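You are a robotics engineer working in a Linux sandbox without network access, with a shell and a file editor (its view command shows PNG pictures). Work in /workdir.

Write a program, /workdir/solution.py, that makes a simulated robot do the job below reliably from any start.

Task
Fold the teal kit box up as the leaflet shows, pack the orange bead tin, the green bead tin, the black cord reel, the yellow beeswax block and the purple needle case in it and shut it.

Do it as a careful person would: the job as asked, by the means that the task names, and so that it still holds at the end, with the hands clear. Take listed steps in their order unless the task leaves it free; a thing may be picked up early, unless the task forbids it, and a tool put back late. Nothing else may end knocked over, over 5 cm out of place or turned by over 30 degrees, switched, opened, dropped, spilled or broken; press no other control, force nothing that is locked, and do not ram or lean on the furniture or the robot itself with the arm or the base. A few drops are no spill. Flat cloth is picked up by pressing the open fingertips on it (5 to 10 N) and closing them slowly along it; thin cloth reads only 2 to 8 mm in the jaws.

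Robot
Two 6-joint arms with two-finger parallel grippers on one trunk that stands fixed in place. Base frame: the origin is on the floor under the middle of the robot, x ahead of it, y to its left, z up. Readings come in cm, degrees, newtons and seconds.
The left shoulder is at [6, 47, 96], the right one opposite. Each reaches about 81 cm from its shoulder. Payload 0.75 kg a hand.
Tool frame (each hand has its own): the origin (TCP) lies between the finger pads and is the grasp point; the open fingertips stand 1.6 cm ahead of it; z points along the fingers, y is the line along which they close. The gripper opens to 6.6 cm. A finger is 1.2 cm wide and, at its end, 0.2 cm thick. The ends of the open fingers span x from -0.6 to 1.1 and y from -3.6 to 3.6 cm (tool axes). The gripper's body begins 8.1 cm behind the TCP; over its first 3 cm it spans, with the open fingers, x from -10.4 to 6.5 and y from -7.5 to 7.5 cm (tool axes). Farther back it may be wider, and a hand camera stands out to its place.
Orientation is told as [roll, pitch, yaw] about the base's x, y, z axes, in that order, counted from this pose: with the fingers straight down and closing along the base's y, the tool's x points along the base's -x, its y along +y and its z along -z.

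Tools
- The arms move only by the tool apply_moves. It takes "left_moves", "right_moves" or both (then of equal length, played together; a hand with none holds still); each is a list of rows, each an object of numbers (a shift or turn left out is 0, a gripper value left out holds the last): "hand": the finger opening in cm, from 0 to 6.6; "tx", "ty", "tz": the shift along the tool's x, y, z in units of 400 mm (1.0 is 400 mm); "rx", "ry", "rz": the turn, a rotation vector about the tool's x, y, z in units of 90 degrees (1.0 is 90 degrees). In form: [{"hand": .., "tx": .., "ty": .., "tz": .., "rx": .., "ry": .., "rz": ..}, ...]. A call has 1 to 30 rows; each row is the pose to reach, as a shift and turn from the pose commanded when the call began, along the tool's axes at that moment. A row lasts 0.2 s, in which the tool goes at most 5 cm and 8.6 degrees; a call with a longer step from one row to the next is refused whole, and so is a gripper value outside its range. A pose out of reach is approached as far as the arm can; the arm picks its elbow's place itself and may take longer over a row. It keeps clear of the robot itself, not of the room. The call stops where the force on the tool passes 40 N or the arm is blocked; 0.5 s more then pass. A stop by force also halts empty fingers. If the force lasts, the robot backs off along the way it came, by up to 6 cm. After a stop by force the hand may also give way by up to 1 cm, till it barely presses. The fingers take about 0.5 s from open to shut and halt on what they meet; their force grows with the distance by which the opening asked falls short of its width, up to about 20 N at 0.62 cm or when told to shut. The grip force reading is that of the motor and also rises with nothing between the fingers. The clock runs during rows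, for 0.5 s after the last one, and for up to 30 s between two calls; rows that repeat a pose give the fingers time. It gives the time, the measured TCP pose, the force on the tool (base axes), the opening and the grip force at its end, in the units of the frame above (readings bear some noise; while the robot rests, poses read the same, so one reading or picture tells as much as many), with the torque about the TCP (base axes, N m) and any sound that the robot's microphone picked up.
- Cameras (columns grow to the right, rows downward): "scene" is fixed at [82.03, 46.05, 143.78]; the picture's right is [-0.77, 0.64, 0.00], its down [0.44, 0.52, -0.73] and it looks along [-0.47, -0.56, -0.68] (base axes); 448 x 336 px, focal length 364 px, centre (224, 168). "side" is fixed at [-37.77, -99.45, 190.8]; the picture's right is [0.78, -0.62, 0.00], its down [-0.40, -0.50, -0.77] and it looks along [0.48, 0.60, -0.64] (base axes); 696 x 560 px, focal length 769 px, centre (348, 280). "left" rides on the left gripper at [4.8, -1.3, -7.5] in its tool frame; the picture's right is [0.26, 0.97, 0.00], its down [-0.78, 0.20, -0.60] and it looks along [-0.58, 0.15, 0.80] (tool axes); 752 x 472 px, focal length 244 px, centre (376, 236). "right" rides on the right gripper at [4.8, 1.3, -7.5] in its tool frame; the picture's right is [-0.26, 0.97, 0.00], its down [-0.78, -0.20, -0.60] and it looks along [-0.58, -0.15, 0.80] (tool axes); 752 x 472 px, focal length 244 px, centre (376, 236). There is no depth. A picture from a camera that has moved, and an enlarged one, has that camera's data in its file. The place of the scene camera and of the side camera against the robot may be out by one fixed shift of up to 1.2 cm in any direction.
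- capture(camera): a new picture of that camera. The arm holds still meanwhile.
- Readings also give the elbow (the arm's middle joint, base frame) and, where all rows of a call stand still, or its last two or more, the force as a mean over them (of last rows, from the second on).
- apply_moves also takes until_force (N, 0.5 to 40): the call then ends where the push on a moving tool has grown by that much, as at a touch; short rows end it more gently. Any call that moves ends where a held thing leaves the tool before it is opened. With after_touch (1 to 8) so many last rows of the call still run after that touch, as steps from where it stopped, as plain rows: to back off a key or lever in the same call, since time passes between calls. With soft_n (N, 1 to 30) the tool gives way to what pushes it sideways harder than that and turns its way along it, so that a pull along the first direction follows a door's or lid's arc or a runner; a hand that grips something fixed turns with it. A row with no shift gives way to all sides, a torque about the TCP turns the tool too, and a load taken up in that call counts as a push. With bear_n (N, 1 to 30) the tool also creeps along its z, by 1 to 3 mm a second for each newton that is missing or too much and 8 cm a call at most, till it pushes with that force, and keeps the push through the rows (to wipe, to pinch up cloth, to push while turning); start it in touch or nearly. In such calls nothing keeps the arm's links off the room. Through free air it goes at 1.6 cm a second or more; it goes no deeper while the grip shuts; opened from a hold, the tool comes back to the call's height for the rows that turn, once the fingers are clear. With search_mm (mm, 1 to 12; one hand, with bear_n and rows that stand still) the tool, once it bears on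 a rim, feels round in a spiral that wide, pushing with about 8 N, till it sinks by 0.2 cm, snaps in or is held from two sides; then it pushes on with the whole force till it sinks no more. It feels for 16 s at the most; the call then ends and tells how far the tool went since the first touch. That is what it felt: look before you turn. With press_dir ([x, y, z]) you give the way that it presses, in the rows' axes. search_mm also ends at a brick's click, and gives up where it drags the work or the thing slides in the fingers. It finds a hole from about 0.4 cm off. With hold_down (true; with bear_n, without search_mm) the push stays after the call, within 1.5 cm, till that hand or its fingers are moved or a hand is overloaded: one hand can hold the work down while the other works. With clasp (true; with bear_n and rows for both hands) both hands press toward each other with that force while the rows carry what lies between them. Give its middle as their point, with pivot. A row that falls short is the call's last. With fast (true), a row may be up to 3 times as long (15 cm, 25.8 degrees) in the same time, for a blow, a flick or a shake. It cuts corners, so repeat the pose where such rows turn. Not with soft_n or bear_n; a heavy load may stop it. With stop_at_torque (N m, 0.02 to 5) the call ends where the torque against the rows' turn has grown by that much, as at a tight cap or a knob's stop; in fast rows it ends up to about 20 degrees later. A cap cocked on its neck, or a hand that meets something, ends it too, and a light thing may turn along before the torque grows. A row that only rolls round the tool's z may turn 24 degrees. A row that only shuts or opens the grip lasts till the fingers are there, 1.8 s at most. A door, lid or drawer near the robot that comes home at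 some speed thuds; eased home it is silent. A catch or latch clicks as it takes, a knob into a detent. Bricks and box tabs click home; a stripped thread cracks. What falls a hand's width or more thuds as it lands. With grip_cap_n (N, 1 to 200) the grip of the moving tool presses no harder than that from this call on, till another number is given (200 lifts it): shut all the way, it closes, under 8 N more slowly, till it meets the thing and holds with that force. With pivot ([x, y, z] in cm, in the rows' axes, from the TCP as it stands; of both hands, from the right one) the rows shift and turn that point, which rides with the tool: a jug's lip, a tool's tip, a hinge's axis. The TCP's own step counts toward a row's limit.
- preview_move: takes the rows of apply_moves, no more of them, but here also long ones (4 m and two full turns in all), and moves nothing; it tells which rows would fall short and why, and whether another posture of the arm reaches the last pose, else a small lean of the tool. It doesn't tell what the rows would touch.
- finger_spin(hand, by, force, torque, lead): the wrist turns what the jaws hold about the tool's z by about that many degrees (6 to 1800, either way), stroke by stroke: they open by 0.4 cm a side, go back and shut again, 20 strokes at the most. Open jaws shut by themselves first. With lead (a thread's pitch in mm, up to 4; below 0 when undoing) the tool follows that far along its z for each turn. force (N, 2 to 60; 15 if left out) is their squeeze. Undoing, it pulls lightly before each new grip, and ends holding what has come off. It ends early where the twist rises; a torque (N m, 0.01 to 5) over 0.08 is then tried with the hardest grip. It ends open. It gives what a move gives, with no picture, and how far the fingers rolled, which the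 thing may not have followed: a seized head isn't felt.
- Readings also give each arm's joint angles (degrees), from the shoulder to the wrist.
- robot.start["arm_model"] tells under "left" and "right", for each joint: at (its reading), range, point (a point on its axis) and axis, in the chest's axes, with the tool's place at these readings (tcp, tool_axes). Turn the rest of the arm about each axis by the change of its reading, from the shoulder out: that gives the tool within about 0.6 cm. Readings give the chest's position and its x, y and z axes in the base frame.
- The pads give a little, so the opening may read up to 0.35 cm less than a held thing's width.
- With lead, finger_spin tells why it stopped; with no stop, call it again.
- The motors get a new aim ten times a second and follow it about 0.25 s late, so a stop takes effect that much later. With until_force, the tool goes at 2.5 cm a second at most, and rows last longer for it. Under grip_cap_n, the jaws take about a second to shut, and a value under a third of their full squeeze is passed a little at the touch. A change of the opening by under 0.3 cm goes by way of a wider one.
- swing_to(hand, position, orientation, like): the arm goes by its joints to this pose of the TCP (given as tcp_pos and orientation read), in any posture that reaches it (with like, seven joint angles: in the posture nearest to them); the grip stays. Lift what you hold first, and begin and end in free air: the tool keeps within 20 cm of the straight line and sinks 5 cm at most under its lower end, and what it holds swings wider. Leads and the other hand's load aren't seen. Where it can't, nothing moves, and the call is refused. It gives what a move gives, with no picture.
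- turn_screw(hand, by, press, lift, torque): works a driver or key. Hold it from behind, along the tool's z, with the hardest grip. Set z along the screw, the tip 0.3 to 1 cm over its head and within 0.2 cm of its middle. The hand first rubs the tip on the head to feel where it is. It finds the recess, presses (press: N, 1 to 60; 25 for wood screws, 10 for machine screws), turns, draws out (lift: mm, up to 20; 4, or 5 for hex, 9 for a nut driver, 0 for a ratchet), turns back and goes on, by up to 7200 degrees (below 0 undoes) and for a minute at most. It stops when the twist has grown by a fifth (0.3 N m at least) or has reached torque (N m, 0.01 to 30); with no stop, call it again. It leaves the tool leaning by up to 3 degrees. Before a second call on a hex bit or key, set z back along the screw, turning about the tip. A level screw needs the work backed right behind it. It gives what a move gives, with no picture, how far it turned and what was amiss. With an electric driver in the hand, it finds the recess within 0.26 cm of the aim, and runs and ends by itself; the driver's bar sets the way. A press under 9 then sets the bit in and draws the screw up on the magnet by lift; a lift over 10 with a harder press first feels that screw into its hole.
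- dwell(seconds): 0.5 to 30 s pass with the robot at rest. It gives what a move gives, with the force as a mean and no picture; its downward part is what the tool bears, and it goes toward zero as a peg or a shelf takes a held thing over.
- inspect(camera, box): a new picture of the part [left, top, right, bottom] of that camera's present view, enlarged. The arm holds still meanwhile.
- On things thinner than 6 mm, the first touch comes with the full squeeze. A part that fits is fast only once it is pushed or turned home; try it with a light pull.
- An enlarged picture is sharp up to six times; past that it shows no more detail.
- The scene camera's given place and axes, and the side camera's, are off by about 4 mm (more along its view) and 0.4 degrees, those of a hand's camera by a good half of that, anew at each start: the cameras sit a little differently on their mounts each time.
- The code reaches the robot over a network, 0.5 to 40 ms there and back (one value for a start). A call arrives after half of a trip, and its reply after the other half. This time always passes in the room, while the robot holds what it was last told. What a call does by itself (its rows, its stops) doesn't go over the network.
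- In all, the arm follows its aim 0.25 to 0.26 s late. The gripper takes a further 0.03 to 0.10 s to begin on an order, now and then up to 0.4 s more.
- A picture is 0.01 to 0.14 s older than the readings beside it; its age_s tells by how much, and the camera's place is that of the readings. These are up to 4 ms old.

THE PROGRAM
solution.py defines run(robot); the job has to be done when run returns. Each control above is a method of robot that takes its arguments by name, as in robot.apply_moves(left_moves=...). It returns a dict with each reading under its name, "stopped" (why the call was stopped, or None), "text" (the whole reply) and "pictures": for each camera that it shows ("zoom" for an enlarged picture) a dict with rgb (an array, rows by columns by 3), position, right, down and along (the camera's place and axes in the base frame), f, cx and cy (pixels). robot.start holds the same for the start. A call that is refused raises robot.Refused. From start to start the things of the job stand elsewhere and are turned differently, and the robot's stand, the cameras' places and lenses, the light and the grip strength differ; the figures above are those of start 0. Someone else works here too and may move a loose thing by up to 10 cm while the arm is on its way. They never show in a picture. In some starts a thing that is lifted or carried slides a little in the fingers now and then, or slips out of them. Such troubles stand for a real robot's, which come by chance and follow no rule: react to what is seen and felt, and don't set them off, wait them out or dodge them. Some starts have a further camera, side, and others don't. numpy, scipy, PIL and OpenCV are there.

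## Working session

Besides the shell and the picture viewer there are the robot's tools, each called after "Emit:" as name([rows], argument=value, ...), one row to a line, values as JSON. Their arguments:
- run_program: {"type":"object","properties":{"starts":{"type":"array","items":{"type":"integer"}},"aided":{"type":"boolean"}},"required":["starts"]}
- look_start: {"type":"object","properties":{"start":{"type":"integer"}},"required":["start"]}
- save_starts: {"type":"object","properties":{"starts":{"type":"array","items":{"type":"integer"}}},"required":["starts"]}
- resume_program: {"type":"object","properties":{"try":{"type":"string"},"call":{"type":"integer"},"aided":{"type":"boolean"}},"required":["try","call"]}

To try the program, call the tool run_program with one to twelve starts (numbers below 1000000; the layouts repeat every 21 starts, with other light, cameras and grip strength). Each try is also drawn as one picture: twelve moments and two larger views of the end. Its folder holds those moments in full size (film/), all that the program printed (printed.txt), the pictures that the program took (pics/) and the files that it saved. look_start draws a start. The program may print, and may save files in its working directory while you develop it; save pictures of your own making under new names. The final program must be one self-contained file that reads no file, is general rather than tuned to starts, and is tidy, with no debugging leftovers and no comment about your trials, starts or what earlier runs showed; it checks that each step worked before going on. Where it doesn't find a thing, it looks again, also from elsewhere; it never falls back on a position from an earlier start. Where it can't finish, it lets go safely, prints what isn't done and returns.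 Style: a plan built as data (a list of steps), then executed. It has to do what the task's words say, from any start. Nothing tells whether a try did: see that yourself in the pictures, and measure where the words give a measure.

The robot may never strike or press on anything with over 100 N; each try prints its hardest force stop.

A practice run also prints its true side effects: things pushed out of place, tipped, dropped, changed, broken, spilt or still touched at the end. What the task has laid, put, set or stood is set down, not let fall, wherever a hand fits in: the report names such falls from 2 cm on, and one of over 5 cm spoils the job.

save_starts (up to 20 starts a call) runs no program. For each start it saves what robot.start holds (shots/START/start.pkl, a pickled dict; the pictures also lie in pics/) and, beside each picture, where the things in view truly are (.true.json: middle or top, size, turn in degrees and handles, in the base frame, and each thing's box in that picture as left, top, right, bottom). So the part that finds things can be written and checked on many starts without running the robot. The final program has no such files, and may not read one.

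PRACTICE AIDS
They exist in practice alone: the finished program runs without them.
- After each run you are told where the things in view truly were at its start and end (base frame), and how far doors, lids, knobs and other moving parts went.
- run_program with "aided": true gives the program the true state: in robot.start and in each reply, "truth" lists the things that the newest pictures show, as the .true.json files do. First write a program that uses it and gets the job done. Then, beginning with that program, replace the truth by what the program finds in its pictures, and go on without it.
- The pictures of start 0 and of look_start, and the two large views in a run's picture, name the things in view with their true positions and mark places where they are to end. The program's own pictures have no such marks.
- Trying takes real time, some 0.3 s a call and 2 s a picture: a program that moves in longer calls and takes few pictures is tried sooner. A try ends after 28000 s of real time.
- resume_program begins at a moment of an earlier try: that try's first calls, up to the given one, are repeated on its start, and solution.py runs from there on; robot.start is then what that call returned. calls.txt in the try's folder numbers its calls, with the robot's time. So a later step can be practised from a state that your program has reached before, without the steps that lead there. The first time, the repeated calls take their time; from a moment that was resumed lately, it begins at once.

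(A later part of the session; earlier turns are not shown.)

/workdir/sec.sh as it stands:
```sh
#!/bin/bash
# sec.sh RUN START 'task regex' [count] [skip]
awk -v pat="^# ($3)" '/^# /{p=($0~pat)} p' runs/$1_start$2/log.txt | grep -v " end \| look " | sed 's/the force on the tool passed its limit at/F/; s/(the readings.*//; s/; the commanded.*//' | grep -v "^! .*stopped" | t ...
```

Emit:
run_program(starts=[9,0,4,2,1,3], aided=true)

```text
start 9: the program ran to its end; ended at 1081 s after 568 calls; force stops 2, the hardest at 40 N; side effects: none; picture: runs/086_start9/film.png
truly, at the start (base frame, cm): teal kit box middle [37.9, 7.4, 74.1], turned -82.0 degrees; orange bead tin middle [39.0, -19.6, 75.0], turned 92.0 degrees; teal kit box inside top [38.1, 7.4, 74.3], turned -82.0 degrees; green bead tin middle [28.4, -14.0, 75.0], turned 93.0 degrees; black cord reel middle [47.0, -20.6, 75.1], turned -157.0 degrees; yellow beeswax block middle [52.5, -11.2, 74.9], turned -32.0 degrees; purple needle case middle [38.1, -11.8, 74.8], turned -72.0 degrees; teal kit box front wall middle [29.4, 6.2, 74.1], turned to -0.0 degrees (shut 90.0, open 0.0); teal kit box wall top middle [27.0, 5.8, 74.1], turned to -0.0 degrees (shut 90.0, open 0.0); teal kit box right side middle [39.4, -3.4, 74.1], turned to 0.0 degrees (shut 90.0, open 0.0); teal kit box inner wall middle [24.5, 5.5, 74.1], turned to 0.0 degrees (shut 90.0, open 0.0); teal kit box right front ear middle [30.7, -4.5, 74.1], turned to -0.0 degrees (shut 90.0, open 0.0); teal kit box back wall middle [46.4, 8.5, 74.1], turned to -0.0 degrees (shut 90.0, open 0.0); teal kit box left side middle [36.4, 18.1, 74.1], turned to 0.0 degrees (shut 90.0, open 0.0); teal kit box left front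 ear middle [27.7, 16.8, 74.1], turned to -0.0 degrees (shut 90.0, open 0.0); teal kit box right back ear middle [47.8, -2.2, 74.1], turned to 0.0 degrees (shut 90.0, open 0.0)
truly, at the end (base frame, cm): teal kit box middle [56.8, 23.3, 74.2], turned 120.0 degrees; orange bead tin middle [39.0, -19.6, 75.0], turned 92.0 degrees; teal kit box inside top [56.6, 23.2, 74.3], turned 120.0 degrees; green bead tin middle [28.4, -14.0, 75.0], turned 93.0 degrees; black cord reel middle [47.0, -20.6, 75.1], turned -157.0 degrees; yellow beeswax block middle [52.5, -11.2, 74.9], turned -32.0 degrees; purple needle case middle [38.1, -11.8, 74.8], turned -72.0 degrees; teal kit box right back ear middle [48.2, 25.6, 76.3], turned to 84.3 degrees (shut 90.0, open 0.0); teal kit box right side middle [52.4, 30.8, 76.3], turned to 89.0 degrees (shut 90.0, open 0.0); teal kit box wall top middle [62.0, 26.4, 78.5], turned to 87.1 degrees (shut 90.0, open 0.0); teal kit box right lid wing middle [37.9, 22.1, 75.7], turned to 83.3 degrees (shut 90.0, open 0.0); teal kit box right front ear middle [59.0, 31.5, 76.3], turned to 89.5 degrees (shut 90.0, open 0.0); teal kit box back wall middle [49.3, 19.0, 74.2], turned to -0.0 degrees (shut 90.0, open 0.0); teal kit box left back ear middle [54.5, 14.8, 76.3], turned to 85.2 degrees (shut 90.0, open 0.0); teal kit box inner wall middle [61.7, 26.2, 76.4], turned to 92.0 degrees (shut 90.0, open 0.0); teal kit box front wall middle [62.3, 26.5, 76.3], turned to 89.3 degrees (shut 90.0, open 0.0)
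truly, parts that move: teal kit box front wall turns from 90 (shut) to 0 (open) degrees: -0 at the start, -0.2 to 90.8 on the way, 89.3 at the end; teal kit box wall top turns from 90 (shut) to 0 (open) degrees: -0 at the start, -0.2 to 124.3 on the way, 87.1 at the end; teal kit box right side turns from 90 (shut) to 0 (open) degrees: 0 at the start, 0 to 140.6 on the way, 89 at the end; teal kit box inner wall turns from 90 (shut) to 0 (open) degrees: 0 at the start, -4.2 to 108.5 on the way, 92 at the end; teal kit box right front ear turns from 90 (shut) to 0 (open) degrees: -0 at the start, -14.5 to 140.1 on the way, 89.5 at the end; teal kit box back wall turns from 90 (shut) to 0 (open) degrees: -0 at the start, -0.4 to 4.7 on the way, -0 at the end; teal kit box left side turns from 90 (shut) to 0 (open) degrees: 0 at the start, 0 to 146.3 on the way, 89.5 at the end; teal kit box left front ear turns from 90 (shut) to 0 (open) degrees: -0 at the start, -27.9 to 143.5 on the way, 89.5 at the end
LS21 LS68 LS79 LS87 RS19 RS68 ! RS76 RS79 RS81 LF80 ! RF77 LB86 RB85 WT16 WT29 WT64 FW28 FW49 IW70 IW102 IW-4 IW-4 FAIL LW47 LW68 LW86 RW39 RW69 RW83 FL33 FL55 TROUBLE front not locked | calls 568 t 1081 real 1331 cpu 23

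start 0: the program ran to its end; ended at 1168 s after 638 calls; force stops 1, the hardest at 40 N; side effects: none; picture: runs/086_start0/film.png
truly, at the start (base frame, cm): teal kit box middle [37.9, 0.2, 74.1], turned 14.0 degrees; orange bead tin middle [43.3, -22.2, 75.0], turned -88.0 degrees; teal kit box inside top [37.8, 0.3, 74.3], turned 14.0 degrees; green bead tin middle [33.0, -22.5, 75.0], turned 96.0 degrees; black cord reel middle [53.1, -14.1, 75.1], turned 121.0 degrees; yellow beeswax block middle [50.8, -20.9, 74.9], turned -136.0 degrees; purple needle case middle [59.8, -14.3, 74.8], turned 33.0 degrees; teal kit box back wall middle [35.8, 8.5, 74.1], turned to -0.0 degrees (shut 90.0, open 0.0); teal kit box lid middle [33.8, 16.3, 74.1], turned to -0.0 degrees (shut 90.0, open 0.0); teal kit box left back ear middle [25.3, 5.7, 74.1], turned to 0.0 degrees (shut 90.0, open 0.0); teal kit box left lid wing middle [24.2, 14.1, 74.1], turned to 0.0 degrees (shut 90.0, open 0.0); teal kit box right back ear middle [46.2, 11.1, 74.1], turned to 0.0 degrees (shut 90.0, open 0.0); teal kit box left side middle [27.4, -2.5, 74.1], turned to 0.0 degrees (shut 90.0, open 0.0); teal kit box right lid wing middle [43.2, 19.0, 74.1], turned to 0.0 degrees (shut 90.0, open 0.0); teal kit box right side middle [48.4, 2.8, 74.1], turned to 0.0 degrees (shut 90.0, open 0.0); teal kit box lid flap middle [31.9, 23.6, 74.1], turned to 0.0 degrees (shut 90.0, open 0.0)
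truly, at the end (base frame, cm): teal kit box middle [53.5, 22.4, 74.2], turned 129.0 degrees; orange bead tin middle [43.3, -22.2, 75.0], turned -88.0 degrees; teal kit box inside top [53.3, 22.3, 74.3], turned 129.0 degrees; green bead tin middle [33.0, -22.5, 75.0], turned 96.0 degrees; black cord reel middle [53.1, -14.1, 75.1], turned 121.0 degrees; yellow beeswax block middle [50.8, -20.9, 74.9], turned -136.0 degrees; purple needle case middle [59.8, -14.3, 74.8], turned 33.0 degrees; teal kit box right back ear middle [44.7, 23.3, 76.3], turned to 85.4 degrees (shut 90.0, open 0.0); teal kit box right side middle [48.0, 29.2, 76.3], turned to 88.7 degrees (shut 90.0, open 0.0); teal kit box inner wall middle [58.9, 26.7, 79.2], turned to 36.1 degrees (shut 90.0, open 0.0); teal kit box right front ear middle [54.6, 31.0, 76.4], turned to 86.1 degrees (shut 90.0, open 0.0); teal kit box left back ear middle [52.6, 13.6, 76.4], turned to 86.2 degrees (shut 90.0, open 0.0); teal kit box wall top middle [60.4, 28.0, 77.9], turned to 63.2 degrees (shut 90.0, open 0.0); teal kit box right lid wing middle [35.3, 18.0, 75.7], turned to 95.1 degrees (shut 90.0, open 0.0); teal kit box back wall middle [46.8, 17.0, 74.2], turned to -0.0 degrees (shut 90.0, open 0.0); teal kit box front wall middle [59.5, 27.3, 75.9], turned to 51.8 degrees (shut 90.0, open 0.0)
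truly, parts that move: teal kit box back wall turns from 90 (shut) to 0 (open) degrees: -0 at the start, -0.2 to 4.6 on the way, -0 at the end; teal kit box lid turns from 90 (shut) to 0 (open) degrees: -0 at the start, -0.3 to 0.1 on the way, 0 at the end; teal kit box left back ear turns from 90 (shut) to 0 (open) degrees: 0 at the start, -39.5 to 147.3 on the way, 86.2 at the end; teal kit box left lid wing turns from 90 (shut) to 0 (open) degrees: 0 at the start, 0 to 160.1 on the way, 86.2 at the end; teal kit box right back ear turns from 90 (shut) to 0 (open) degrees: 0 at the start, -41.3 to 145 on the way, 85.4 at the end; teal kit box left side turns from 90 (shut) to 0 (open) degrees: 0 at the start, 0 to 149.2 on the way, 88.1 at the end; teal kit box right lid wing turns from 90 (shut) to 0 (open) degrees: 0 at the start, -0.1 to 158.9 on the way, 95.1 at the end; teal kit box right side turns from 90 (shut) to 0 (open) degrees: 0 at the start, 0 to 149.6 on the way, 88.7 at the end
LS16 LS30 LS68 LS82 RS23 ! LS89 RS67 RS79 RS88 LF82 RF78 LB88 RB86 WT3 WT16 WT27 WT42 WT53 FW31 FW54 IW29 IW64 IW80 IW81 FAIL LW37 LW68 LW86 RW46 RW68 RW81 RW93 FL11 FL64 TROUBLE front not locked | calls 638 t 1168 real 1438 cpu 27

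start 4: the program ran to its end; ended at 1156 s after 661 calls; force stops 1, the hardest at 48 N; side effects: none; picture: runs/086_start4/film.png
truly, at the start (base frame, cm): teal kit box middle [38.5, 36.5, 74.1], turned -134.0 degrees; orange bead tin middle [29.8, 1.4, 75.0], turned 157.0 degrees; teal kit box inside top [38.7, 36.4, 74.3], turned -134.0 degrees; green bead tin middle [28.3, 9.5, 75.0], turned -92.0 degrees; black cord reel middle [48.3, -4.1, 75.1], turned -46.0 degrees; yellow beeswax block middle [39.0, 2.6, 74.9], turned 6.0 degrees; purple needle case middle [55.3, -0.4, 74.8], turned -23.0 degrees; teal kit box right side middle [31.0, 28.8, 74.1], turned to 0.0 degrees (shut 90.0, open 0.0); teal kit box right back ear middle [37.1, 22.9, 74.1], turned to 0.0 degrees (shut 90.0, open 0.0); teal kit box back wall middle [44.7, 30.6, 74.1], turned to -0.0 degrees (shut 90.0, open 0.0); teal kit box right front ear middle [24.7, 34.9, 74.1], turned to -0.0 degrees (shut 90.0, open 0.0); teal kit box front wall middle [32.4, 42.5, 74.1], turned to -0.0 degrees (shut 90.0, open 0.0); teal kit box wall top middle [30.6, 44.2, 74.1], turned to -0.0 degrees (shut 90.0, open 0.0); teal kit box inner wall middle [28.8, 45.9, 74.1], turned to -0.0 degrees (shut 90.0, open 0.0); teal kit box right lid wing middle [43.8, 17.7, 74.1], turned to 0.0 degrees (shut 90.0, open 0.0); teal kit box lid middle [50.5, 24.9, 74.1], turned to -0.0 degrees (shut 90.0, open 0.0)
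truly, at the end (base frame, cm): teal kit box middle [58.0, 30.3, 74.2], turned 101.0 degrees; orange bead tin middle [31.2, 62.9, 75.0], turned 158.0 degrees; teal kit box inside top [57.8, 30.3, 74.3], turned 101.0 degrees; green bead tin middle [31.2, 55.7, 75.0], turned -87.0 degrees; black cord reel middle [48.3, -4.1, 75.1], turned -46.0 degrees; yellow beeswax block middle [58.9, 8.2, 74.9], turned -45.0 degrees; purple needle case middle [55.3, -0.4, 74.8], turned -23.0 degrees; teal kit box lid flap middle [35.0, 25.7, 75.6], turned to 55.7 degrees (shut 90.0, open 0.0); teal kit box right lid wing middle [39.8, 35.2, 75.7], turned to 83.5 degrees (shut 90.0, open 0.0); teal kit box lid middle [41.7, 27.1, 74.2], turned to -0.0 degrees (shut 90.0, open 0.0); teal kit box left lid wing middle [43.1, 18.9, 75.7], turned to 85.5 degrees (shut 90.0, open 0.0); teal kit box right back ear middle [50.6, 35.2, 76.3], turned to 85.0 degrees (shut 90.0, open 0.0); teal kit box left back ear middle [53.0, 22.9, 76.3], turned to 83.8 degrees (shut 90.0, open 0.0); teal kit box back wall middle [49.6, 28.6, 74.2], turned to -0.0 degrees (shut 90.0, open 0.0); teal kit box right side middle [56.3, 38.8, 76.3], turned to 89.2 degrees (shut 90.0, open 0.0); teal kit box left side middle [59.7, 21.8, 76.3], turned to 88.7 degrees (shut 90.0, open 0.0)
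truly, parts that move: teal kit box right side turns from 90 (shut) to 0 (open) degrees: 0 at the start, 0 to 145.3 on the way, 89.2 at the end; teal kit box right back ear turns from 90 (shut) to 0 (open) degrees: 0 at the start, -25 to 144.9 on the way, 85 at the end; teal kit box back wall turns from 90 (shut) to 0 (open) degrees: -0 at the start, -0.5 to 2.9 on the way, -0 at the end; teal kit box right front ear turns from 90 (shut) to 0 (open) degrees: -0 at the start, -25 to 141.2 on the way, 89.5 at the end; teal kit box front wall turns from 90 (shut) to 0 (open) degrees: -0 at the start, -1.1 to 90.8 on the way, 89.3 at the end; teal kit box wall top turns from 90 (shut) to 0 (open) degrees: -0 at the start, -0 to 126.5 on the way, 83.3 at the end; teal kit box inner wall turns from 90 (shut) to 0 (open) degrees: -0 at the start, -3.3 to 110.1 on the way, 95.7 at the end; teal kit box right lid wing turns from 90 (shut) to 0 (open) degrees: 0 at the start, 0 to 155.2 on the way, 83.5 at the end
RS32 RS68 RS81 RS84 LS29 LS68 LS80 LS85 LF81 RF79 LB85 RB86 WT2 WT5 WT20 WT58 FW34 FW54 IW98 IW98 IW85 IW18 FAIL LW8 LW50 LW67 LW86 RW42 RW69 RW84 ! FL3 FL39 FL55 TROUBLE front not locked | calls 661 t 1156 real 1350 cpu 32

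start 2: the program ran to its end; ended at 1252 s after 696 calls; force stops 5, the hardest at 51 N; side effects: none; picture: runs/086_start2/film.png
truly, at the start (base frame, cm): teal kit box middle [54.6, 20.0, 74.1], turned -4.0 degrees; orange bead tin middle [29.2, 11.8, 75.0], turned -96.0 degrees; teal kit box inside top [54.6, 20.1, 74.3], turned -4.0 degrees; green bead tin middle [53.6, -4.0, 75.0], turned -1.0 degrees; black cord reel middle [39.8, 2.6, 75.1], turned -77.0 degrees; yellow beeswax block middle [33.5, -2.6, 74.9], turned 101.0 degrees; purple needle case middle [43.0, -4.3, 74.8], turned 33.0 degrees; teal kit box left front ear middle [43.2, 11.9, 74.1], turned to -0.0 degrees (shut 90.0, open 0.0); teal kit box inner wall middle [53.6, 6.5, 74.1], turned to 0.0 degrees (shut 90.0, open 0.0); teal kit box left side middle [43.8, 20.7, 74.1], turned to 0.0 degrees (shut 90.0, open 0.0); teal kit box wall top middle [53.8, 8.9, 74.1], turned to 0.0 degrees (shut 90.0, open 0.0); teal kit box left back ear middle [44.4, 29.2, 74.1], turned to 0.0 degrees (shut 90.0, open 0.0); teal kit box front wall middle [54.0, 11.4, 74.1], turned to -0.0 degrees (shut 90.0, open 0.0); teal kit box left lid wing middle [46.0, 37.5, 74.1], turned to 0.0 degrees (shut 90.0, open 0.0); teal kit box back wall middle [55.1, 28.5, 74.1], turned to -0.0 degrees (shut 90.0, open 0.0); teal kit box right front ear middle [64.7, 10.4, 74.1], turned to -0.0 degrees (shut 90.0, open 0.0)
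truly, at the end (base frame, cm): teal kit box middle [34.4, 16.2, 74.2], turned 0.0 degrees; orange bead tin middle [32.1, 55.1, 75.0], turned -98.0 degrees; teal kit box inside top [34.4, 16.4, 74.3], turned 0.0 degrees; green bead tin middle [53.6, -4.0, 75.0], turned -1.0 degrees; black cord reel middle [36.8, 55.2, 75.1], turned -84.0 degrees; yellow beeswax block middle [26.8, 52.4, 74.9], turned 46.0 degrees; purple needle case middle [45.4, -4.9, 74.8], turned 46.0 degrees; teal kit box wall top middle [34.4, 10.1, 78.5], turned to 88.2 degrees (shut 90.0, open 0.0); teal kit box inner wall middle [34.4, 10.5, 76.4], turned to 90.8 degrees (shut 90.0, open 0.0); teal kit box front wall middle [34.4, 9.8, 76.3], turned to 89.3 degrees (shut 90.0, open 0.0); teal kit box left front ear middle [28.4, 10.1, 76.3], turned to 89.5 degrees (shut 90.0, open 0.0); teal kit box left side middle [25.7, 16.2, 76.3], turned to 89.1 degrees (shut 90.0, open 0.0); teal kit box right front ear middle [40.3, 10.1, 76.3], turned to 89.5 degrees (shut 90.0, open 0.0); teal kit box left back ear middle [28.2, 22.7, 76.3], turned to 80.4 degrees (shut 90.0, open 0.0); teal kit box right side middle [43.1, 16.2, 76.3], turned to 89.6 degrees (shut 90.0, open 0.0); teal kit box right back ear middle [40.7, 22.4, 76.3], turned to 85.4 degrees (shut 90.0, open 0.0)
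truly, parts that move: teal kit box left front ear turns from 90 (shut) to 0 (open) degrees: -0 at the start, -30.6 to 137.6 on the way, 89.5 at the end; teal kit box inner wall turns from 90 (shut) to 0 (open) degrees: 0 at the start, -4.6 to 104 on the way, 90.8 at the end; teal kit box left side turns from 90 (shut) to 0 (open) degrees: 0 at the start, -0.3 to 147.3 on the way, 89.1 at the end; teal kit box wall top turns from 90 (shut) to 0 (open) degrees: 0 at the start, -0.1 to 125 on the way, 88.2 at the end; teal kit box left back ear turns from 90 (shut) to 0 (open) degrees: 0 at the start, -30.5 to 136.8 on the way, 80.4 at the end; teal kit box front wall turns from 90 (shut) to 0 (open) degrees: -0 at the start, -0.1 to 93 on the way, 89.3 at the end; teal kit box left lid wing turns from 90 (shut) to 0 (open) degrees: 0 at the start, 0 to 156.5 on the way, 83.9 at the end; teal kit box back wall turns from 90 (shut) to 0 (open) degrees: -0 at the start, -0.3 to 5.6 on the way, -0 at the end
! LS-2 ! LS-1 LS20 LS68 LS83 RS32 RS68 RS78 ! RS75 RS83 RF80 RB86 LF74 LB81 LB65 LB81 WT-2 WT4 WT23 WT36 WT61 FW27 FW53 IW82 IW99 IW-4 IW-4 FAIL ! LW35 LW68 LW85 RW45 RW69 RW83 ! FL-2 FL38 FL55 TROUBLE front not locked | calls 696 t 1252 real 1520 cpu 30

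start 1: the program ran to its end; ended at 1111 s after 608 calls; force stops 1, the hardest at 40 N; side effects: none; picture: runs/086_start1/film.png
truly, at the start (base frame, cm): teal kit box middle [31.9, 10.4, 74.1], turned -104.0 degrees; orange bead tin middle [30.4, -9.5, 75.0], turned -111.0 degrees; teal kit box inside top [32.1, 10.3, 74.3], turned -104.0 degrees; green bead tin middle [55.3, -7.0, 75.0], turned -37.0 degrees; black cord reel middle [32.2, -19.2, 75.1], turned 147.0 degrees; yellow beeswax block middle [44.5, -14.8, 74.9], turned 66.0 degrees; purple needle case middle [53.3, -18.5, 74.8], turned -16.0 degrees; teal kit box left side middle [34.5, 20.9, 74.1], turned to 0.0 degrees (shut 90.0, open 0.0); teal kit box back wall middle [40.3, 8.4, 74.1], turned to -0.0 degrees (shut 90.0, open 0.0); teal kit box front wall middle [23.6, 12.4, 74.1], turned to -0.0 degrees (shut 90.0, open 0.0); teal kit box left back ear middle [42.7, 18.9, 74.1], turned to 0.0 degrees (shut 90.0, open 0.0); teal kit box wall top middle [21.2, 13.0, 74.1], turned to -0.0 degrees (shut 90.0, open 0.0); teal kit box left front ear middle [25.9, 22.9, 74.1], turned to -0.0 degrees (shut 90.0, open 0.0); teal kit box right side middle [29.4, -0.2, 74.1], turned to 0.0 degrees (shut 90.0, open 0.0); teal kit box inner wall middle [18.8, 13.5, 74.1], turned to -0.0 degrees (shut 90.0, open 0.0); teal kit box right back ear middle [37.7, -2.1, 74.1], turned to 0.0 degrees (shut 90.0, open 0.0)
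truly, at the end (base frame, cm): teal kit box middle [56.0, 22.2, 74.2], turned 119.0 degrees; orange bead tin middle [31.9, 55.7, 75.0], turned -115.0 degrees; teal kit box inside top [55.8, 22.1, 74.3], turned 119.0 degrees; green bead tin middle [55.3, -7.0, 75.0], turned -37.0 degrees; black cord reel middle [32.2, -19.2, 75.1], turned 147.0 degrees; yellow beeswax block middle [44.5, -14.8, 74.9], turned 66.0 degrees; purple needle case middle [53.3, -18.5, 74.8], turned -16.0 degrees; teal kit box right back ear middle [47.5, 24.6, 76.3], turned to 85.6 degrees (shut 90.0, open 0.0); teal kit box right side middle [51.8, 29.8, 76.3], turned to 89.5 degrees (shut 90.0, open 0.0); teal kit box wall top middle [61.3, 25.1, 78.5], turned to 83.1 degrees (shut 90.0, open 0.0); teal kit box right lid wing middle [37.1, 21.4, 75.8], turned to 82.8 degrees (shut 90.0, open 0.0); teal kit box right front ear middle [58.4, 30.3, 76.3], turned to 89.5 degrees (shut 90.0, open 0.0); teal kit box back wall middle [48.5, 18.0, 74.1], turned to -0.0 degrees (shut 90.0, open 0.0); teal kit box inner wall middle [61.0, 24.9, 76.4], turned to 95.9 degrees (shut 90.0, open 0.0); teal kit box left back ear middle [53.5, 13.7, 76.3], turned to 85.9 degrees (shut 90.0, open 0.0); teal kit box front wall middle [61.6, 25.3, 76.3], turned to 89.3 degrees (shut 90.0, open 0.0)
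truly, parts that move: teal kit box left side turns from 90 (shut) to 0 (open) degrees: 0 at the start, 0 to 144.8 on the way, 89.4 at the end; teal kit box back wall turns from 90 (shut) to 0 (open) degrees: -0 at the start, -0.3 to 3.8 on the way, -0 at the end; teal kit box front wall turns from 90 (shut) to 0 (open) degrees: -0 at the start, -0.4 to 90.8 on the way, 89.3 at the end; teal kit box left back ear turns from 90 (shut) to 0 (open) degrees: 0 at the start, -25.2 to 147.3 on the way, 85.9 at the end; teal kit box wall top turns from 90 (shut) to 0 (open) degrees: -0 at the start, -0.1 to 120.9 on the way, 83.1 at the end; teal kit box left front ear turns from 90 (shut) to 0 (open) degrees: -0 at the start, -25.2 to 143.4 on the way, 89.5 at the end; teal kit box right side turns from 90 (shut) to 0 (open) degrees: 0 at the start, 0 to 146.6 on the way, 89.5 at the end; teal kit box inner wall turns from 90 (shut) to 0 (open) degrees: -0 at the start, -3.3 to 108.9 on the way, 95.9 at the end
LS22 LS68 LS82 RS26 RS67 RS80 ! RS87 LF78 RF78 LB87 RB86 WT9 WT14 WT24 WT26 WT61 FW27 FW48 IW63 IW-4 IW103 IW-4 FAIL LW13 LW54 LW68 LW86 RW32 RW68 RW84 FL37 FL54 TROUBLE front not locked | calls 608 t 1111 real 1390 cpu 22

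start 3: the program ran to its end; ended at 960 s after 563 calls; force stops 0; side effects: none; picture: runs/086_start3/film.png
truly, at the start (base frame, cm): teal kit box middle [35.6, 11.0, 74.1], turned -89.0 degrees; orange bead tin middle [34.8, -16.9, 75.0], turned -18.0 degrees; teal kit box inside top [35.8, 11.0, 74.3], turned -89.0 degrees; green bead tin middle [42.7, -15.4, 75.0], turned -104.0 degrees; black cord reel middle [27.5, -23.8, 75.1], turned -6.0 degrees; yellow beeswax block middle [47.7, -5.3, 74.9], turned -157.0 degrees; purple needle case middle [58.3, -11.0, 74.8], turned -4.0 degrees; teal kit box right side middle [35.8, 0.2, 74.1], turned to 0.0 degrees (shut 90.0, open 0.0); teal kit box front wall middle [27.1, 10.8, 74.1], turned to -0.0 degrees (shut 90.0, open 0.0); teal kit box wall top middle [24.6, 10.8, 74.1], turned to -0.0 degrees (shut 90.0, open 0.0); teal kit box right front ear middle [27.1, 0.0, 74.1], turned to -0.0 degrees (shut 90.0, open 0.0); teal kit box back wall middle [44.2, 11.2, 74.1], turned to -0.0 degrees (shut 90.0, open 0.0); teal kit box inner wall middle [22.1, 10.7, 74.1], turned to 0.0 degrees (shut 90.0, open 0.0); teal kit box right back ear middle [44.3, 0.4, 74.1], turned to 0.0 degrees (shut 90.0, open 0.0); teal kit box left side middle [35.4, 21.8, 74.1], turned to 0.0 degrees (shut 90.0, open 0.0); teal kit box left front ear middle [26.7, 21.6, 74.1], turned to -0.0 degrees (shut 90.0, open 0.0)
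truly, at the end (base frame, cm): teal kit box middle [56.7, 22.6, 74.2], turned 119.0 degrees; orange bead tin middle [34.8, -16.9, 75.0], turned -18.0 degrees; teal kit box inside top [56.5, 22.5, 74.3], turned 119.0 degrees; green bead tin middle [42.7, -15.4, 75.0], turned -104.0 degrees; black cord reel middle [27.5, -23.8, 75.1], turned -6.0 degrees; yellow beeswax block middle [47.7, -5.3, 74.9], turned -157.0 degrees; purple needle case middle [58.3, -11.0, 74.8], turned -4.0 degrees; teal kit box right lid wing middle [37.8, 21.7, 75.7], turned to 81.7 degrees (shut 90.0, open 0.0); teal kit box right back ear middle [48.0, 25.3, 76.6], turned to 84.4 degrees (shut 90.0, open 0.0); teal kit box lid flap middle [36.1, 11.2, 75.6], turned to 54.7 degrees (shut 90.0, open 0.0); teal kit box lid middle [42.1, 14.5, 74.2], turned to -0.0 degrees (shut 90.0, open 0.0); teal kit box back wall middle [49.2, 18.4, 74.2], turned to -0.0 degrees (shut 90.0, open 0.0); teal kit box left back ear middle [54.4, 13.9, 76.6], turned to 86.1 degrees (shut 90.0, open 0.0); teal kit box left lid wing middle [45.9, 7.1, 75.7], turned to 86.1 degrees (shut 90.0, open 0.0); teal kit box right side middle [52.3, 30.4, 76.3], turned to 81.9 degrees (shut 90.0, open 0.0); teal kit box inner wall middle [62.7, 26.0, 79.1], turned to 36.8 degrees (shut 90.0, open 0.0)
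truly, parts that move: teal kit box right side turns from 90 (shut) to 0 (open) degrees: 0 at the start, 0 to 147 on the way, 81.9 at the end; teal kit box front wall turns from 90 (shut) to 0 (open) degrees: -0 at the start, -0.3 to 92.8 on the way, 51.5 at the end; teal kit box wall top turns from 90 (shut) to 0 (open) degrees: -0 at the start, -0 to 122.9 on the way, 65.4 at the end; teal kit box right front ear turns from 90 (shut) to 0 (open) degrees: -0 at the start, -29.6 to 132.6 on the way, 81 at the end; teal kit box back wall turns from 90 (shut) to 0 (open) degrees: -0 at the start, -0.2 to 5.5 on the way, -0 at the end; teal kit box inner wall turns from 90 (shut) to 0 (open) degrees: 0 at the start, -4.1 to 65.8 on the way, 36.8 at the end; teal kit box right back ear turns from 90 (shut) to 0 (open) degrees: 0 at the start, -29.5 to 144.6 on the way, 84.4 at the end; teal kit box left side turns from 90 (shut) to 0 (open) degrees: 0 at the start, 0 to 145.8 on the way, 82.1 at the end
LS25 LS67 LS83 RS29 RS68 RS82 LF78 RF74 LB87 RB86 WT13 WT19 WT30 WT59 FW27 FW53 IW65 IW70 IW71 IW71 FAIL LW6 LW8 LW51 LW67 LW86 RW43 RW68 RW82 FL34 FL54 TROUBLE front not locked | calls 563 t 960 real 1152 cpu 17
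```

```bash
cd /workdir && F='s/LF-*[0-9]* //; s/RF-*[0-9]* //; s/LB[0-9]* //; s/RB[0-9]* //; s/@[0-9.,-]* //'; echo "-- 9"; ./sec.sh 086 9 'inner wall' 40 | sed "$F" | cut -c1-125; echo "-- 3"; ./sec.sh 086 3 'inner wall' 40 | sed "$F" | cut -c1-125
```

```text
-- 9
# inner wall call 318 t=649
  318 route [38.0,14.0,140.0] 1.15 21.66 1 w6.60 g0 F1/2 | FW48 WT59 IW0 LS80 RS74 t0
  334 under [[-1.74,7.68],[2.34,2.49]] w6.60 g0 F-6/23 | FW48 WT59 IW0 LS86 RS74 t0
  335 upright [[-3.62,7.88],[0.44,2.68]] w6.60 g0 F-6/23 | FW85 WT59 IW0 LS85 RS74 t0
  336 roll 166.62 3 [[-3.11,5.38],[0.18,2.91]] w4.11 g0 F-2/23 | FW91 WT72 IW3 LS86 RS74 t0
  337 roll 199.29 3 [[-3.28,3.76],[0.24,1.64]] w4.11 g1 F0/21 | FW90 WT97 IW7 LS90 RS74 t0
  STOP stopped in row 4 (left hand): the held thing left the tool
  339 roll 222.14 3 [[-2.72,2.7],[0.31,1.47]] w3.27 g2 F2/-1 | FW88 WT98 IW32 LS90 RS74 t0
  STOP stopped in row 3 (left hand): the held thing left the tool
  341 roll 237.19 3 [[-2.2,2.04],[0.32,1.37]] w2.61 g2 F-0/1 | FW88 WT98 IW48 LS90 RS90 t0
  342 narrow [[-1.82,1.68],[0.21,1.44]] w2.04 g10 F0/1 | FW88 WT97 IW60 LS90 RS90 t0
  344 squeeze [[-1.66,1.83],[0.28,1.62]] w1.95 g31 F-4/0 | FW88 WT96 IW62 LS90 RS90 t1
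  345 squeeze [[-1.57,2.36],[0.29,2.03]] w1.89 g28 F-6/1 | FW88 WT95 IW63 LS90 RS90 t3
  346 squeeze [[-1.48,3.12],[0.31,2.62]] w1.86 g27 F-1/2 | FW88 WT95 IW64 LS90 RS90 t5
  347 square [[-0.99,2.0],[0.81,2.0]] w1.80 g25 F12/0 | FW88 WT94 IW65 LS90 RS90 t0
= est FW53 WT40 IW70 LS86 RS82 @38.7,13.6,140
= tru FW51 WT66 IW36 LS87 RS82 t0
# inner wall call 353 t=705
  363 under [[-1.78,7.93],[2.29,2.74]] w6.60 g0 F-5/21 | FW51 WT66 IW35 LS86 RS82 t0
  364 upright [[-3.74,7.94],[0.3,2.72]] w6.60 g0 F-4/22 | FW86 WT58 IW34 LS85 RS82 t0
  365 roll 169.14 3 [[-3.13,5.26],[0.19,2.79]] w4.14 g1 F-4/21 | FW89 WT56 IW34 LS85 RS82 t0
  366 roll 202.68 3 [[-3.27,3.57],[0.29,1.47]] w4.14 g1 F-1/21 | FW85 WT72 IW46 LS86 RS82 t0
  367 roll 236.04 3 [[-2.51,1.7],[0.21,0.74]] w2.88 g2 F-2/22 | FW88 WT93 IW54 LS86 RS89 t0
  368 narrow [[-1.87,1.26],[0.24,0.98]] w2.13 g14 F10/20 | FW88 WT96 IW62 LS86 RS90 t0
  370 squeeze [[-1.83,1.26],[0.23,1.03]] w2.07 g31 F-2/21 | FW88 WT95 IW63 LS86 RS90 t0
  371 squeeze [[-1.26,1.62],[0.21,1.36]] w1.50 g33 F-5/21 | FW89 WT77 IW91 LS90 RS90 t1
  372 squeeze [[-1.17,1.7],[0.19,1.33]] w1.41 g30 F-8/20 | FW89 WT71 IW102 LS90 RS90 t1
  373 square [[-0.56,1.27],[0.28,1.28]] w0.84 g28 F12/20 | FW90 WT72 IW108 LS90 RS90 t0
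  heard click, click
= est FW91 WT-9 IW102 LS90 RS89 @38.7,13.6,140
= tru FW89 WT82 IW98 LS90 RS89 t0
# inner wall call 379 t=746
  389 under [[-3.86,8.72],[0.22,3.54]] w6.60 g0 F-5/22 | FW89 WT82 IW98 LS90 RS89 t0
  390 upright [[-3.93,8.71],[0.14,3.51]] w6.60 g0 F0/23 | FW91 WT82 IW97 LS90 RS89 t0
  391 roll 169.14 3 [[-3.13,5.26],[0.18,2.77]] w4.14 g1 F-2/24 | FW90 WT82 IW97 LS90 RS89 t0
  392 roll 208.85 3 [[-3.31,3.17],[0.24,1.11]] w4.11 g0 F-3/22 | FW89 WT82 IW97 LS90 RS89 t0
  393 roll 239.59 3 [[-2.52,1.22],[0.24,0.32]] w2.91 g0 F-2/23 | FW89 WT83 IW96 LS90 RS89 t0
  394 narrow [[-1.64,0.2],[0.26,-0.03]] w1.92 g0 F-3/23 | FW89 WT83 IW96 LS90 RS89 t0
  396 squeeze [[-0.68,0.78],[0.21,0.68]] w0.90 g32 F-2/22 | FW90 WT83 IW97 LS90 RS89 t0
  397 square [[-0.54,0.68],[0.27,0.69]] w0.81 g33 F5/23 | FW90 WT84 IW97 LS90 RS89 t0
-- 3
# inner wall call 289 t=520
  299 under [[-1.77,8.01],[2.3,2.81]] w6.60 g0 F-4/24 | FW52 WT55 IW0 LS77 RS75 t0
  300 upright [[-3.77,7.97],[0.28,2.76]] w6.60 g0 F-5/25 | FW85 WT55 IW0 LS76 RS75 t0
  301 roll 165.55 3 [[-3.34,5.49],[-0.05,3.02]] w4.11 g0 F-1/24 | FW93 WT66 IW3 LS81 RS75 t0
  302 roll 197.08 3 [[-3.37,3.85],[0.16,1.69]] w4.14 g1 F-1/24 | FW90 WT96 IW6 LS91 RS75 t0
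  303 roll 218.62 3 [[-3.0,2.71],[0.16,1.43]] w3.41 g2 F4/25 | FW90 WT99 IW26 LS92 RS75 t0
  304 roll 237.09 3 [[-2.29,1.91],[0.14,1.22]] w2.53 g2 F5/24 | FW90 WT99 IW48 LS92 RS75 t0
  305 narrow [[-2.0,1.47],[0.11,1.21]] w2.13 g7 F10/24 | FW90 WT98 IW57 LS92 RS75 t0
  307 squeeze [[-1.86,1.47],[0.13,1.25]] w2.00 g18 F-1/24 | FW88 WT98 IW59 LS92 RS75 t0
  308 squeeze [[-1.76,1.94],[0.17,1.6]] w1.96 g16 F-6/24 | FW88 WT97 IW60 LS92 RS75 t1
  309 squeeze [[-1.67,2.27],[0.17,1.74]] w1.91 g16 F-1/23 | FW88 WT97 IW61 LS92 RS75 t2
  310 square [[-1.64,1.65],[0.3,1.64]] w1.94 g16 F17/21 | FW88 WT97 IW61 LS92 RS75 t0
= est FW54 WT41 IW65 LS83 RS82 @37.9,12.1,140
= tru FW53 WT66 IW33 LS83 RS82 t0
# inner wall call 316 t=560
  326 under [[-1.83,7.89],[2.25,2.71]] w6.60 g0 F-5/25 | FW53 WT66 IW33 LS83 RS82 t0
  327 upright [[-3.72,7.99],[0.32,2.77]] w6.60 g0 F-3/26 | FW87 WT55 IW32 LS83 RS81 t0
  328 roll 167.43 3 [[-3.18,5.36],[0.13,2.88]] w4.14 g1 F-3/25 | FW91 WT54 IW32 LS83 RS82 t0
  329 roll 203.21 3 [[-3.25,3.55],[0.32,1.42]] w4.16 g1 F-0/24 | FW85 WT72 IW43 LS83 RS86 t0
  STOP stopped in row 4 (left hand): the held thing left the tool
  STOP stopped in row 2 (left hand): the held thing left the tool
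  332 roll 227.43 3 [[-2.6,2.41],[0.29,1.35]] w3.08 g1 F-2/-0 | FW87 WT89 IW47 LS83 RS89 t0
  333 narrow [[-1.87,1.54],[0.14,1.29]] w2.02 g3 F2/-1 | FW88 WT96 IW62 LS83 RS90 t0
  335 squeeze [[-1.74,1.72],[0.21,1.51]] w1.96 g18 F-7/1 | FW88 WT96 IW62 LS83 RS90 t1
  336 squeeze [[-1.65,2.51],[0.21,2.17]] w1.89 g17 F-7/1 | FW88 WT96 IW62 LS83 RS90 t4
  337 squeeze [[-1.59,3.13],[0.21,2.6]] w1.87 g17 F-1/1 | FW88 WT96 IW63 LS83 RS90 t6
  338 square [[-1.26,2.01],[0.52,2.01]] w1.78 g14 F14/0 | FW88 WT96 IW62 LS83 RS90 t0
= est FW54 WT38 IW70 LS83 RS82 @38.0,11.7,139
= tru FW53 WT66 IW35 LS83 RS82 t0
# inner wall call 344 t=602
  351 under [[-1.66,8.07],[2.4,2.87]] w6.60 g0 F-5/25 | FW54 WT66 IW35 LS83 RS82 t0
  352 upright [[-3.64,7.91],[0.41,2.7]] w6.60 g0 F-5/27 | FW86 WT55 IW34 LS83 RS81 t0
  353 roll 169.64 3 [[-3.11,5.24],[0.2,2.72]] w4.16 g1 F-3/24 | FW90 WT54 IW34 LS83 RS82 t0
  354 roll 202.84 3 [[-3.2,3.59],[0.39,1.49]] w4.16 g1 F-0/24 | FW85 WT70 IW44 LS83 RS86 t0
  355 roll 232.06 3 [[-2.74,1.81],[0.27,0.75]] w3.19 g3 F-0/24 | FW87 WT88 IW53 LS83 RS89 t0
  356 narrow [[-1.89,1.07],[0.27,0.79]] w2.18 g8 F7/22 | FW88 WT96 IW62 LS83 RS90 t0
  358 squeeze [[-1.83,1.06],[0.27,0.82]] w2.11 g19 F-4/24 | FW88 WT96 IW63 LS83 RS90 t0
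  359 squeeze [[-1.71,1.56],[0.33,1.2]] w2.07 g18 F-8/23 | FW88 WT95 IW64 LS83 RS90 t2
  360 squeeze [[-1.62,2.02],[0.32,1.46]] w2.02 g17 F-2/24 | FW88 WT94 IW64 LS83 RS90 t3
  361 square [[-1.56,1.33],[0.46,1.33]] w2.02 g17 F14/20 | FW88 WT94 IW65 LS83 RS90 t0
```

```bash
cd /workdir && F='s/LF-*[0-9]* //; s/RF-*[0-9]* //; s/LB[0-9]* //; s/RB[0-9]* //; s/LS[0-9]* //; s/RS[0-9]* //; s/FW-*[0-9]* //; s/ t0$//'; for s in 0 1 4; do echo "--- $s"; ./sec.sh 086 $s 'wall top' 70 | grep -v "route\|aside\|carry\|measured\|^#\|scoop" | sed "$F" | cut -c1-100; done; ./sec.sh 085 9 'inner wall' 14 | sed "$F" | cut -c1-90 | tail -9
```

```text
--- 0
  248 shut [[-1.88,0.18],[4.03,-0.06]] w5.92 g12 F20/-0 | WT1 IW0 @38.5,11.7,140
  249 tilt [[-1.87,0.24],[3.76,1.68]] w5.81 g11 F22/0 | WT12 IW12 @38.5,11.7,140
  252 shut [[-1.6,0.19],[4.27,-0.08]] w5.88 g12 F21/1 | WT1 IW-0 @38.6,11.9,140
  253 tilt [[-1.54,0.2],[4.06,1.58]] w5.77 g11 F24/0 | WT12 IW11 @38.6,11.9,140
  254 lever [[-1.14,0.29],[2.31,3.41]] w4.65 g0 F26/0 | WT8 IW-1 @38.5,11.9,140
= est WT3 @39.1,12.1,140
= tru WT8 IW-1 @38.5,11.9,140
  269 shut [[-2.25,0.19],[3.72,-0.04]] w5.98 g12 F19/1 | WT8 IW-1 @37.7,11.3,140
  270 tilt [[-2.24,0.23],[3.38,1.69]] w5.81 g11 F24/1 | WT22 IW8 @37.7,11.3,140
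  273 shut [[-2.22,0.17],[3.7,-0.1]] w5.92 g12 F20/-0 | WT9 IW-0 @37.6,11.4,140
  274 tilt [[-2.16,0.23],[3.41,1.61]] w5.74 g12 F23/0 | WT23 IW9 @37.6,11.4,140
  275 lever [[-1.57,0.31],[2.01,3.55]] w4.83 g4 F24/0 | WT49 IW13 @37.5,11.4,140
= est WT16 IW2 @38.2,11.4,140
= tru WT21 @37.6,11.3,140
  290 shut [[-2.43,0.2],[3.55,-0.03]] w5.98 g11 F18/-0 | WT21 IW-1 @36.9,10.8,140
  291 tilt [[-2.21,0.24],[3.07,1.63]] w5.46 g12 F24/0 | WT38 IW7 @36.9,10.8,140
  292 lever [[-1.46,0.31],[1.71,3.22]] w4.30 g5 F26/-0 | WT63 IW12 @36.8,10.8,140
= est WT27 IW2 @37.4,10.9,140
= tru WT30 @36.8,10.8,140
  307 shut [[-2.95,0.19],[3.03,-0.03]] w5.98 g11 F19/-1 | WT30 IW0 @36.0,10.3,139
  308 tilt [[-2.8,0.23],[-0.49,0.82]] w2.38 g3 F20/0 | WT88 IW10 @36.0,10.3,139
= est WT42 IW4 BW1 @34.8,8.7,138
= tru WT45 IW1 @34.7,8.8,138
  315 grip [[1.31,2.63],[1.72,2.56]] w0.42 g20 F6/-0 | WT61 IW9 @34.8,8.4,137
  316 turned [[-1.87,2.1],[-1.72,2.24]] w0.21 g20 F7/0 | WT123 IW10 @34.3,8.4,139
= est WT53 IW14 @34.8,8.9,138
= tru WT63 IW1 @34.2,8.5,138
--- 1
  227 shut [[-2.2,0.24],[3.96,0.01]] w6.16 g11 F20/0 | WT1 IW0 @40.0,13.2,140
  228 tilt [[-2.17,0.25],[3.65,1.78]] w6.01 g10 F23/1 | WT12 IW12 @40.0,13.2,140
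  231 shut [[-1.98,0.26],[4.15,0.01]] w6.13 g12 F20/0 | WT1 IW-0 @40.0,13.5,140
  232 tilt [[-1.93,0.26],[3.87,1.72]] w5.98 g11 F23/0 | WT12 IW12 @40.0,13.5,140
  STOP stopped in row 14 (left hand): the held thing left the tool
  234 lever [[-1.6,0.38],[1.76,3.4]] w4.52 g0 F25/0 | WT13 IW-1 @39.8,13.4,140
= est WT9 IW2 @39.4,12.9,139
= tru WT13 IW-1 @40.1,12.8,139
  249 shut [[-1.88,0.25],[3.93,0.04]] w5.81 g10 F18/0 | WT13 IW-1 @39.5,12.5,140
  250 tilt [[-1.83,0.25],[3.59,1.68]] w5.60 g11 F25/0 | WT27 IW7 @39.5,12.5,140
  STOP stopped in row 15 (left hand): the held thing left the tool
  252 lever [[-0.72,0.35],[2.27,3.05]] w4.03 g0 F24/0 | WT16 IW1 @39.1,12.3,140
= est WT14 IW2 @39.2,11.8,140
= tru WT15 IW1 @39.8,11.9,140
  267 shut [[-2.32,0.24],[3.89,0.02]] w6.22 g11 F18/-1 | WT16 IW1 @39.3,11.6,140
  268 tilt [[-2.19,0.25],[3.44,1.74]] w5.82 g10 F25/-1 | WT34 IW8 @39.3,11.6,140
  269 lever [[-1.1,0.34],[2.25,3.41]] w4.54 g5 F26/1 | WT52 IW12 @39.1,11.4,140
= est WT24 @38.6,11.3,140
= tru WT24 @39.3,11.3,140
  284 shut [[-2.17,0.24],[3.41,0.03]] w5.58 g10 F19/0 | WT24 IW1 @38.7,10.9,140
  285 tilt [[-1.99,0.27],[2.38,1.43]] w4.52 g4 F21/0 | WT50 IW11 @38.7,11.0,140
= est WT26 IW1 @37.1,9.9,140
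= tru WT26 IW2 @37.8,9.9,140
  299 shut [[-2.15,0.23],[-0.39,0.15]] w1.76 g10 F21/-1 | WT72 IW9 @37.1,9.5,140
  300 tilt [[-2.07,0.24],[-0.62,0.61]] w1.50 g11 F22/1 | WT100 IW5 @37.1,9.5,140
  301 lever [[-0.47,0.34],[-0.25,0.54]] w0.30 g10 F25/0 | WT121 IW8 @37.2,9.9,140
= est WT61 IW7 @36.7,9.9,140
= tru WT64 IW2 @37.4,9.8,140
--- 4
  227 shut [[-2.18,0.11],[4.35,-0.13]] w6.54 g10 F16/-0 | WT1 IW-0 @45.5,28.5,-40
  228 tilt [[-2.15,0.17],[4.02,1.77]] w6.37 g10 F25/0 | WT13 IW12 @45.5,28.5,-40
  231 shut [[-2.14,0.1],[4.38,-0.18]] w6.52 g10 F22/-0 | WT1 IW-0 @45.4,28.5,-40
  232 tilt [[-2.1,0.15],[4.06,1.69]] w6.35 g10 F25/-0 | WT13 IW12 @45.4,28.5,-40
  233 lever [[-1.64,0.25],[2.11,3.68]] w5.09 g0 F25/0 | WT8 IW-1 @45.4,28.6,-41
= est WT2 @45.7,28.9,-40
= tru WT8 IW-1 @45.4,28.6,-41
  247 shut [[-2.36,0.13],[4.18,-0.13]] w6.54 g10 F16/1 | WT8 IW-1 @45.7,29.0,-41
  248 tilt [[-2.33,0.16],[3.77,1.76]] w6.31 g9 F27/-0 | WT23 IW10 @45.7,29.0,-41
  251 shut [[-2.34,0.12],[4.23,-0.15]] w6.57 g9 F21/-1 | WT3 IW-3 @45.7,29.0,-41
  252 tilt [[-2.32,0.15],[3.88,1.73]] w6.40 g10 F25/-0 | WT18 IW6 @45.7,29.0,-41
  STOP stopped in row 15 (left hand): the held thing left the tool
  254 lever [[-1.2,0.21],[2.75,3.89]] w5.40 g0 F26/-0 | WT12 IW-1 @46.0,29.9,-41
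= est WT5 IW4 @46.9,30.2,-41
= tru WT13 @46.6,29.8,-41
  269 shut [[-2.68,0.13],[3.75,-0.15]] w6.44 g10 F18/-1 | WT14 IW-1 @47.1,30.4,-41
  270 tilt [[-2.66,0.14],[3.31,1.69]] w6.16 g10 F27/0 | WT32 IW7 @47.1,30.4,-41
  271 lever [[-2.04,0.24],[1.65,3.62]] w5.00 g0 F26/-1 | WT60 IW12 @47.1,30.4,-41
= est WT20 IW8 @47.4,30.8,-41
= tru WT28 @47.1,30.4,-41
  285 shut [[-2.81,0.12],[2.85,-0.12]] w5.66 g4 F17/-0 | WT41 IW5 @47.2,30.6,-41
  286 tilt [[-2.71,0.16],[-0.05,0.83]] w2.75 g7 F24/0 | WT94 IW8 @47.1,30.6,-41
  287 lever [[-1.01,0.27],[-0.38,0.86]] w0.86 g2 F22/0 | WT126 IW6 @46.9,30.5,-42
= est WT58 IW9 @47.2,30.9,-41
= tru WT64 IW2 @46.9,30.5,-42
  308 carry 1.95 w1.95 g10 F-5/1 | WT27 IW39 @38.9,13.7,141
  309 carry 1.95 w1.95 g10 F1/1 | WT27 IW39 @38.9,13.7,141
  327 under [[-1.52,7.52],[2.56,2.32]] w6.60 g0 F-5/22 | WT27 IW39 @39.0,14.0,141
  328 upright [[-3.3,8.1],[0.78,2.92]] w6.60 g0 F-4/25 | WT27 IW39 @39.0,14.0,141
  329 roll 163.04 5 [[-3.29,5.62],[-0.01,3.14]] w4.11 g1 F-1/22 | WT28 IW49 @39.0,14.0,141
  330 roll 174.42 5 [[-3.26,5.02],[0.27,2.75]] w4.20 g2 F12/23 | WT23 IW66 @39.0,14.0,141
  331 roll 178.34 8 [[-3.26,4.83],[0.39,2.74]] w4.20 g4 F16/23 | WT26 IW67 @39.0,14.0,141
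  332 roll 182.27 11 [[-3.26,4.64],[0.44,2.58]] w4.23 g4 F19/22 | WT27 IW70 @39.0,14.0,141
  333 roll 187.52 14 [[-3.18,4.39],[0.3,2.51]] w3.96 g5 F21/22 | WT27 IW76 @39.0,14.0,141
```

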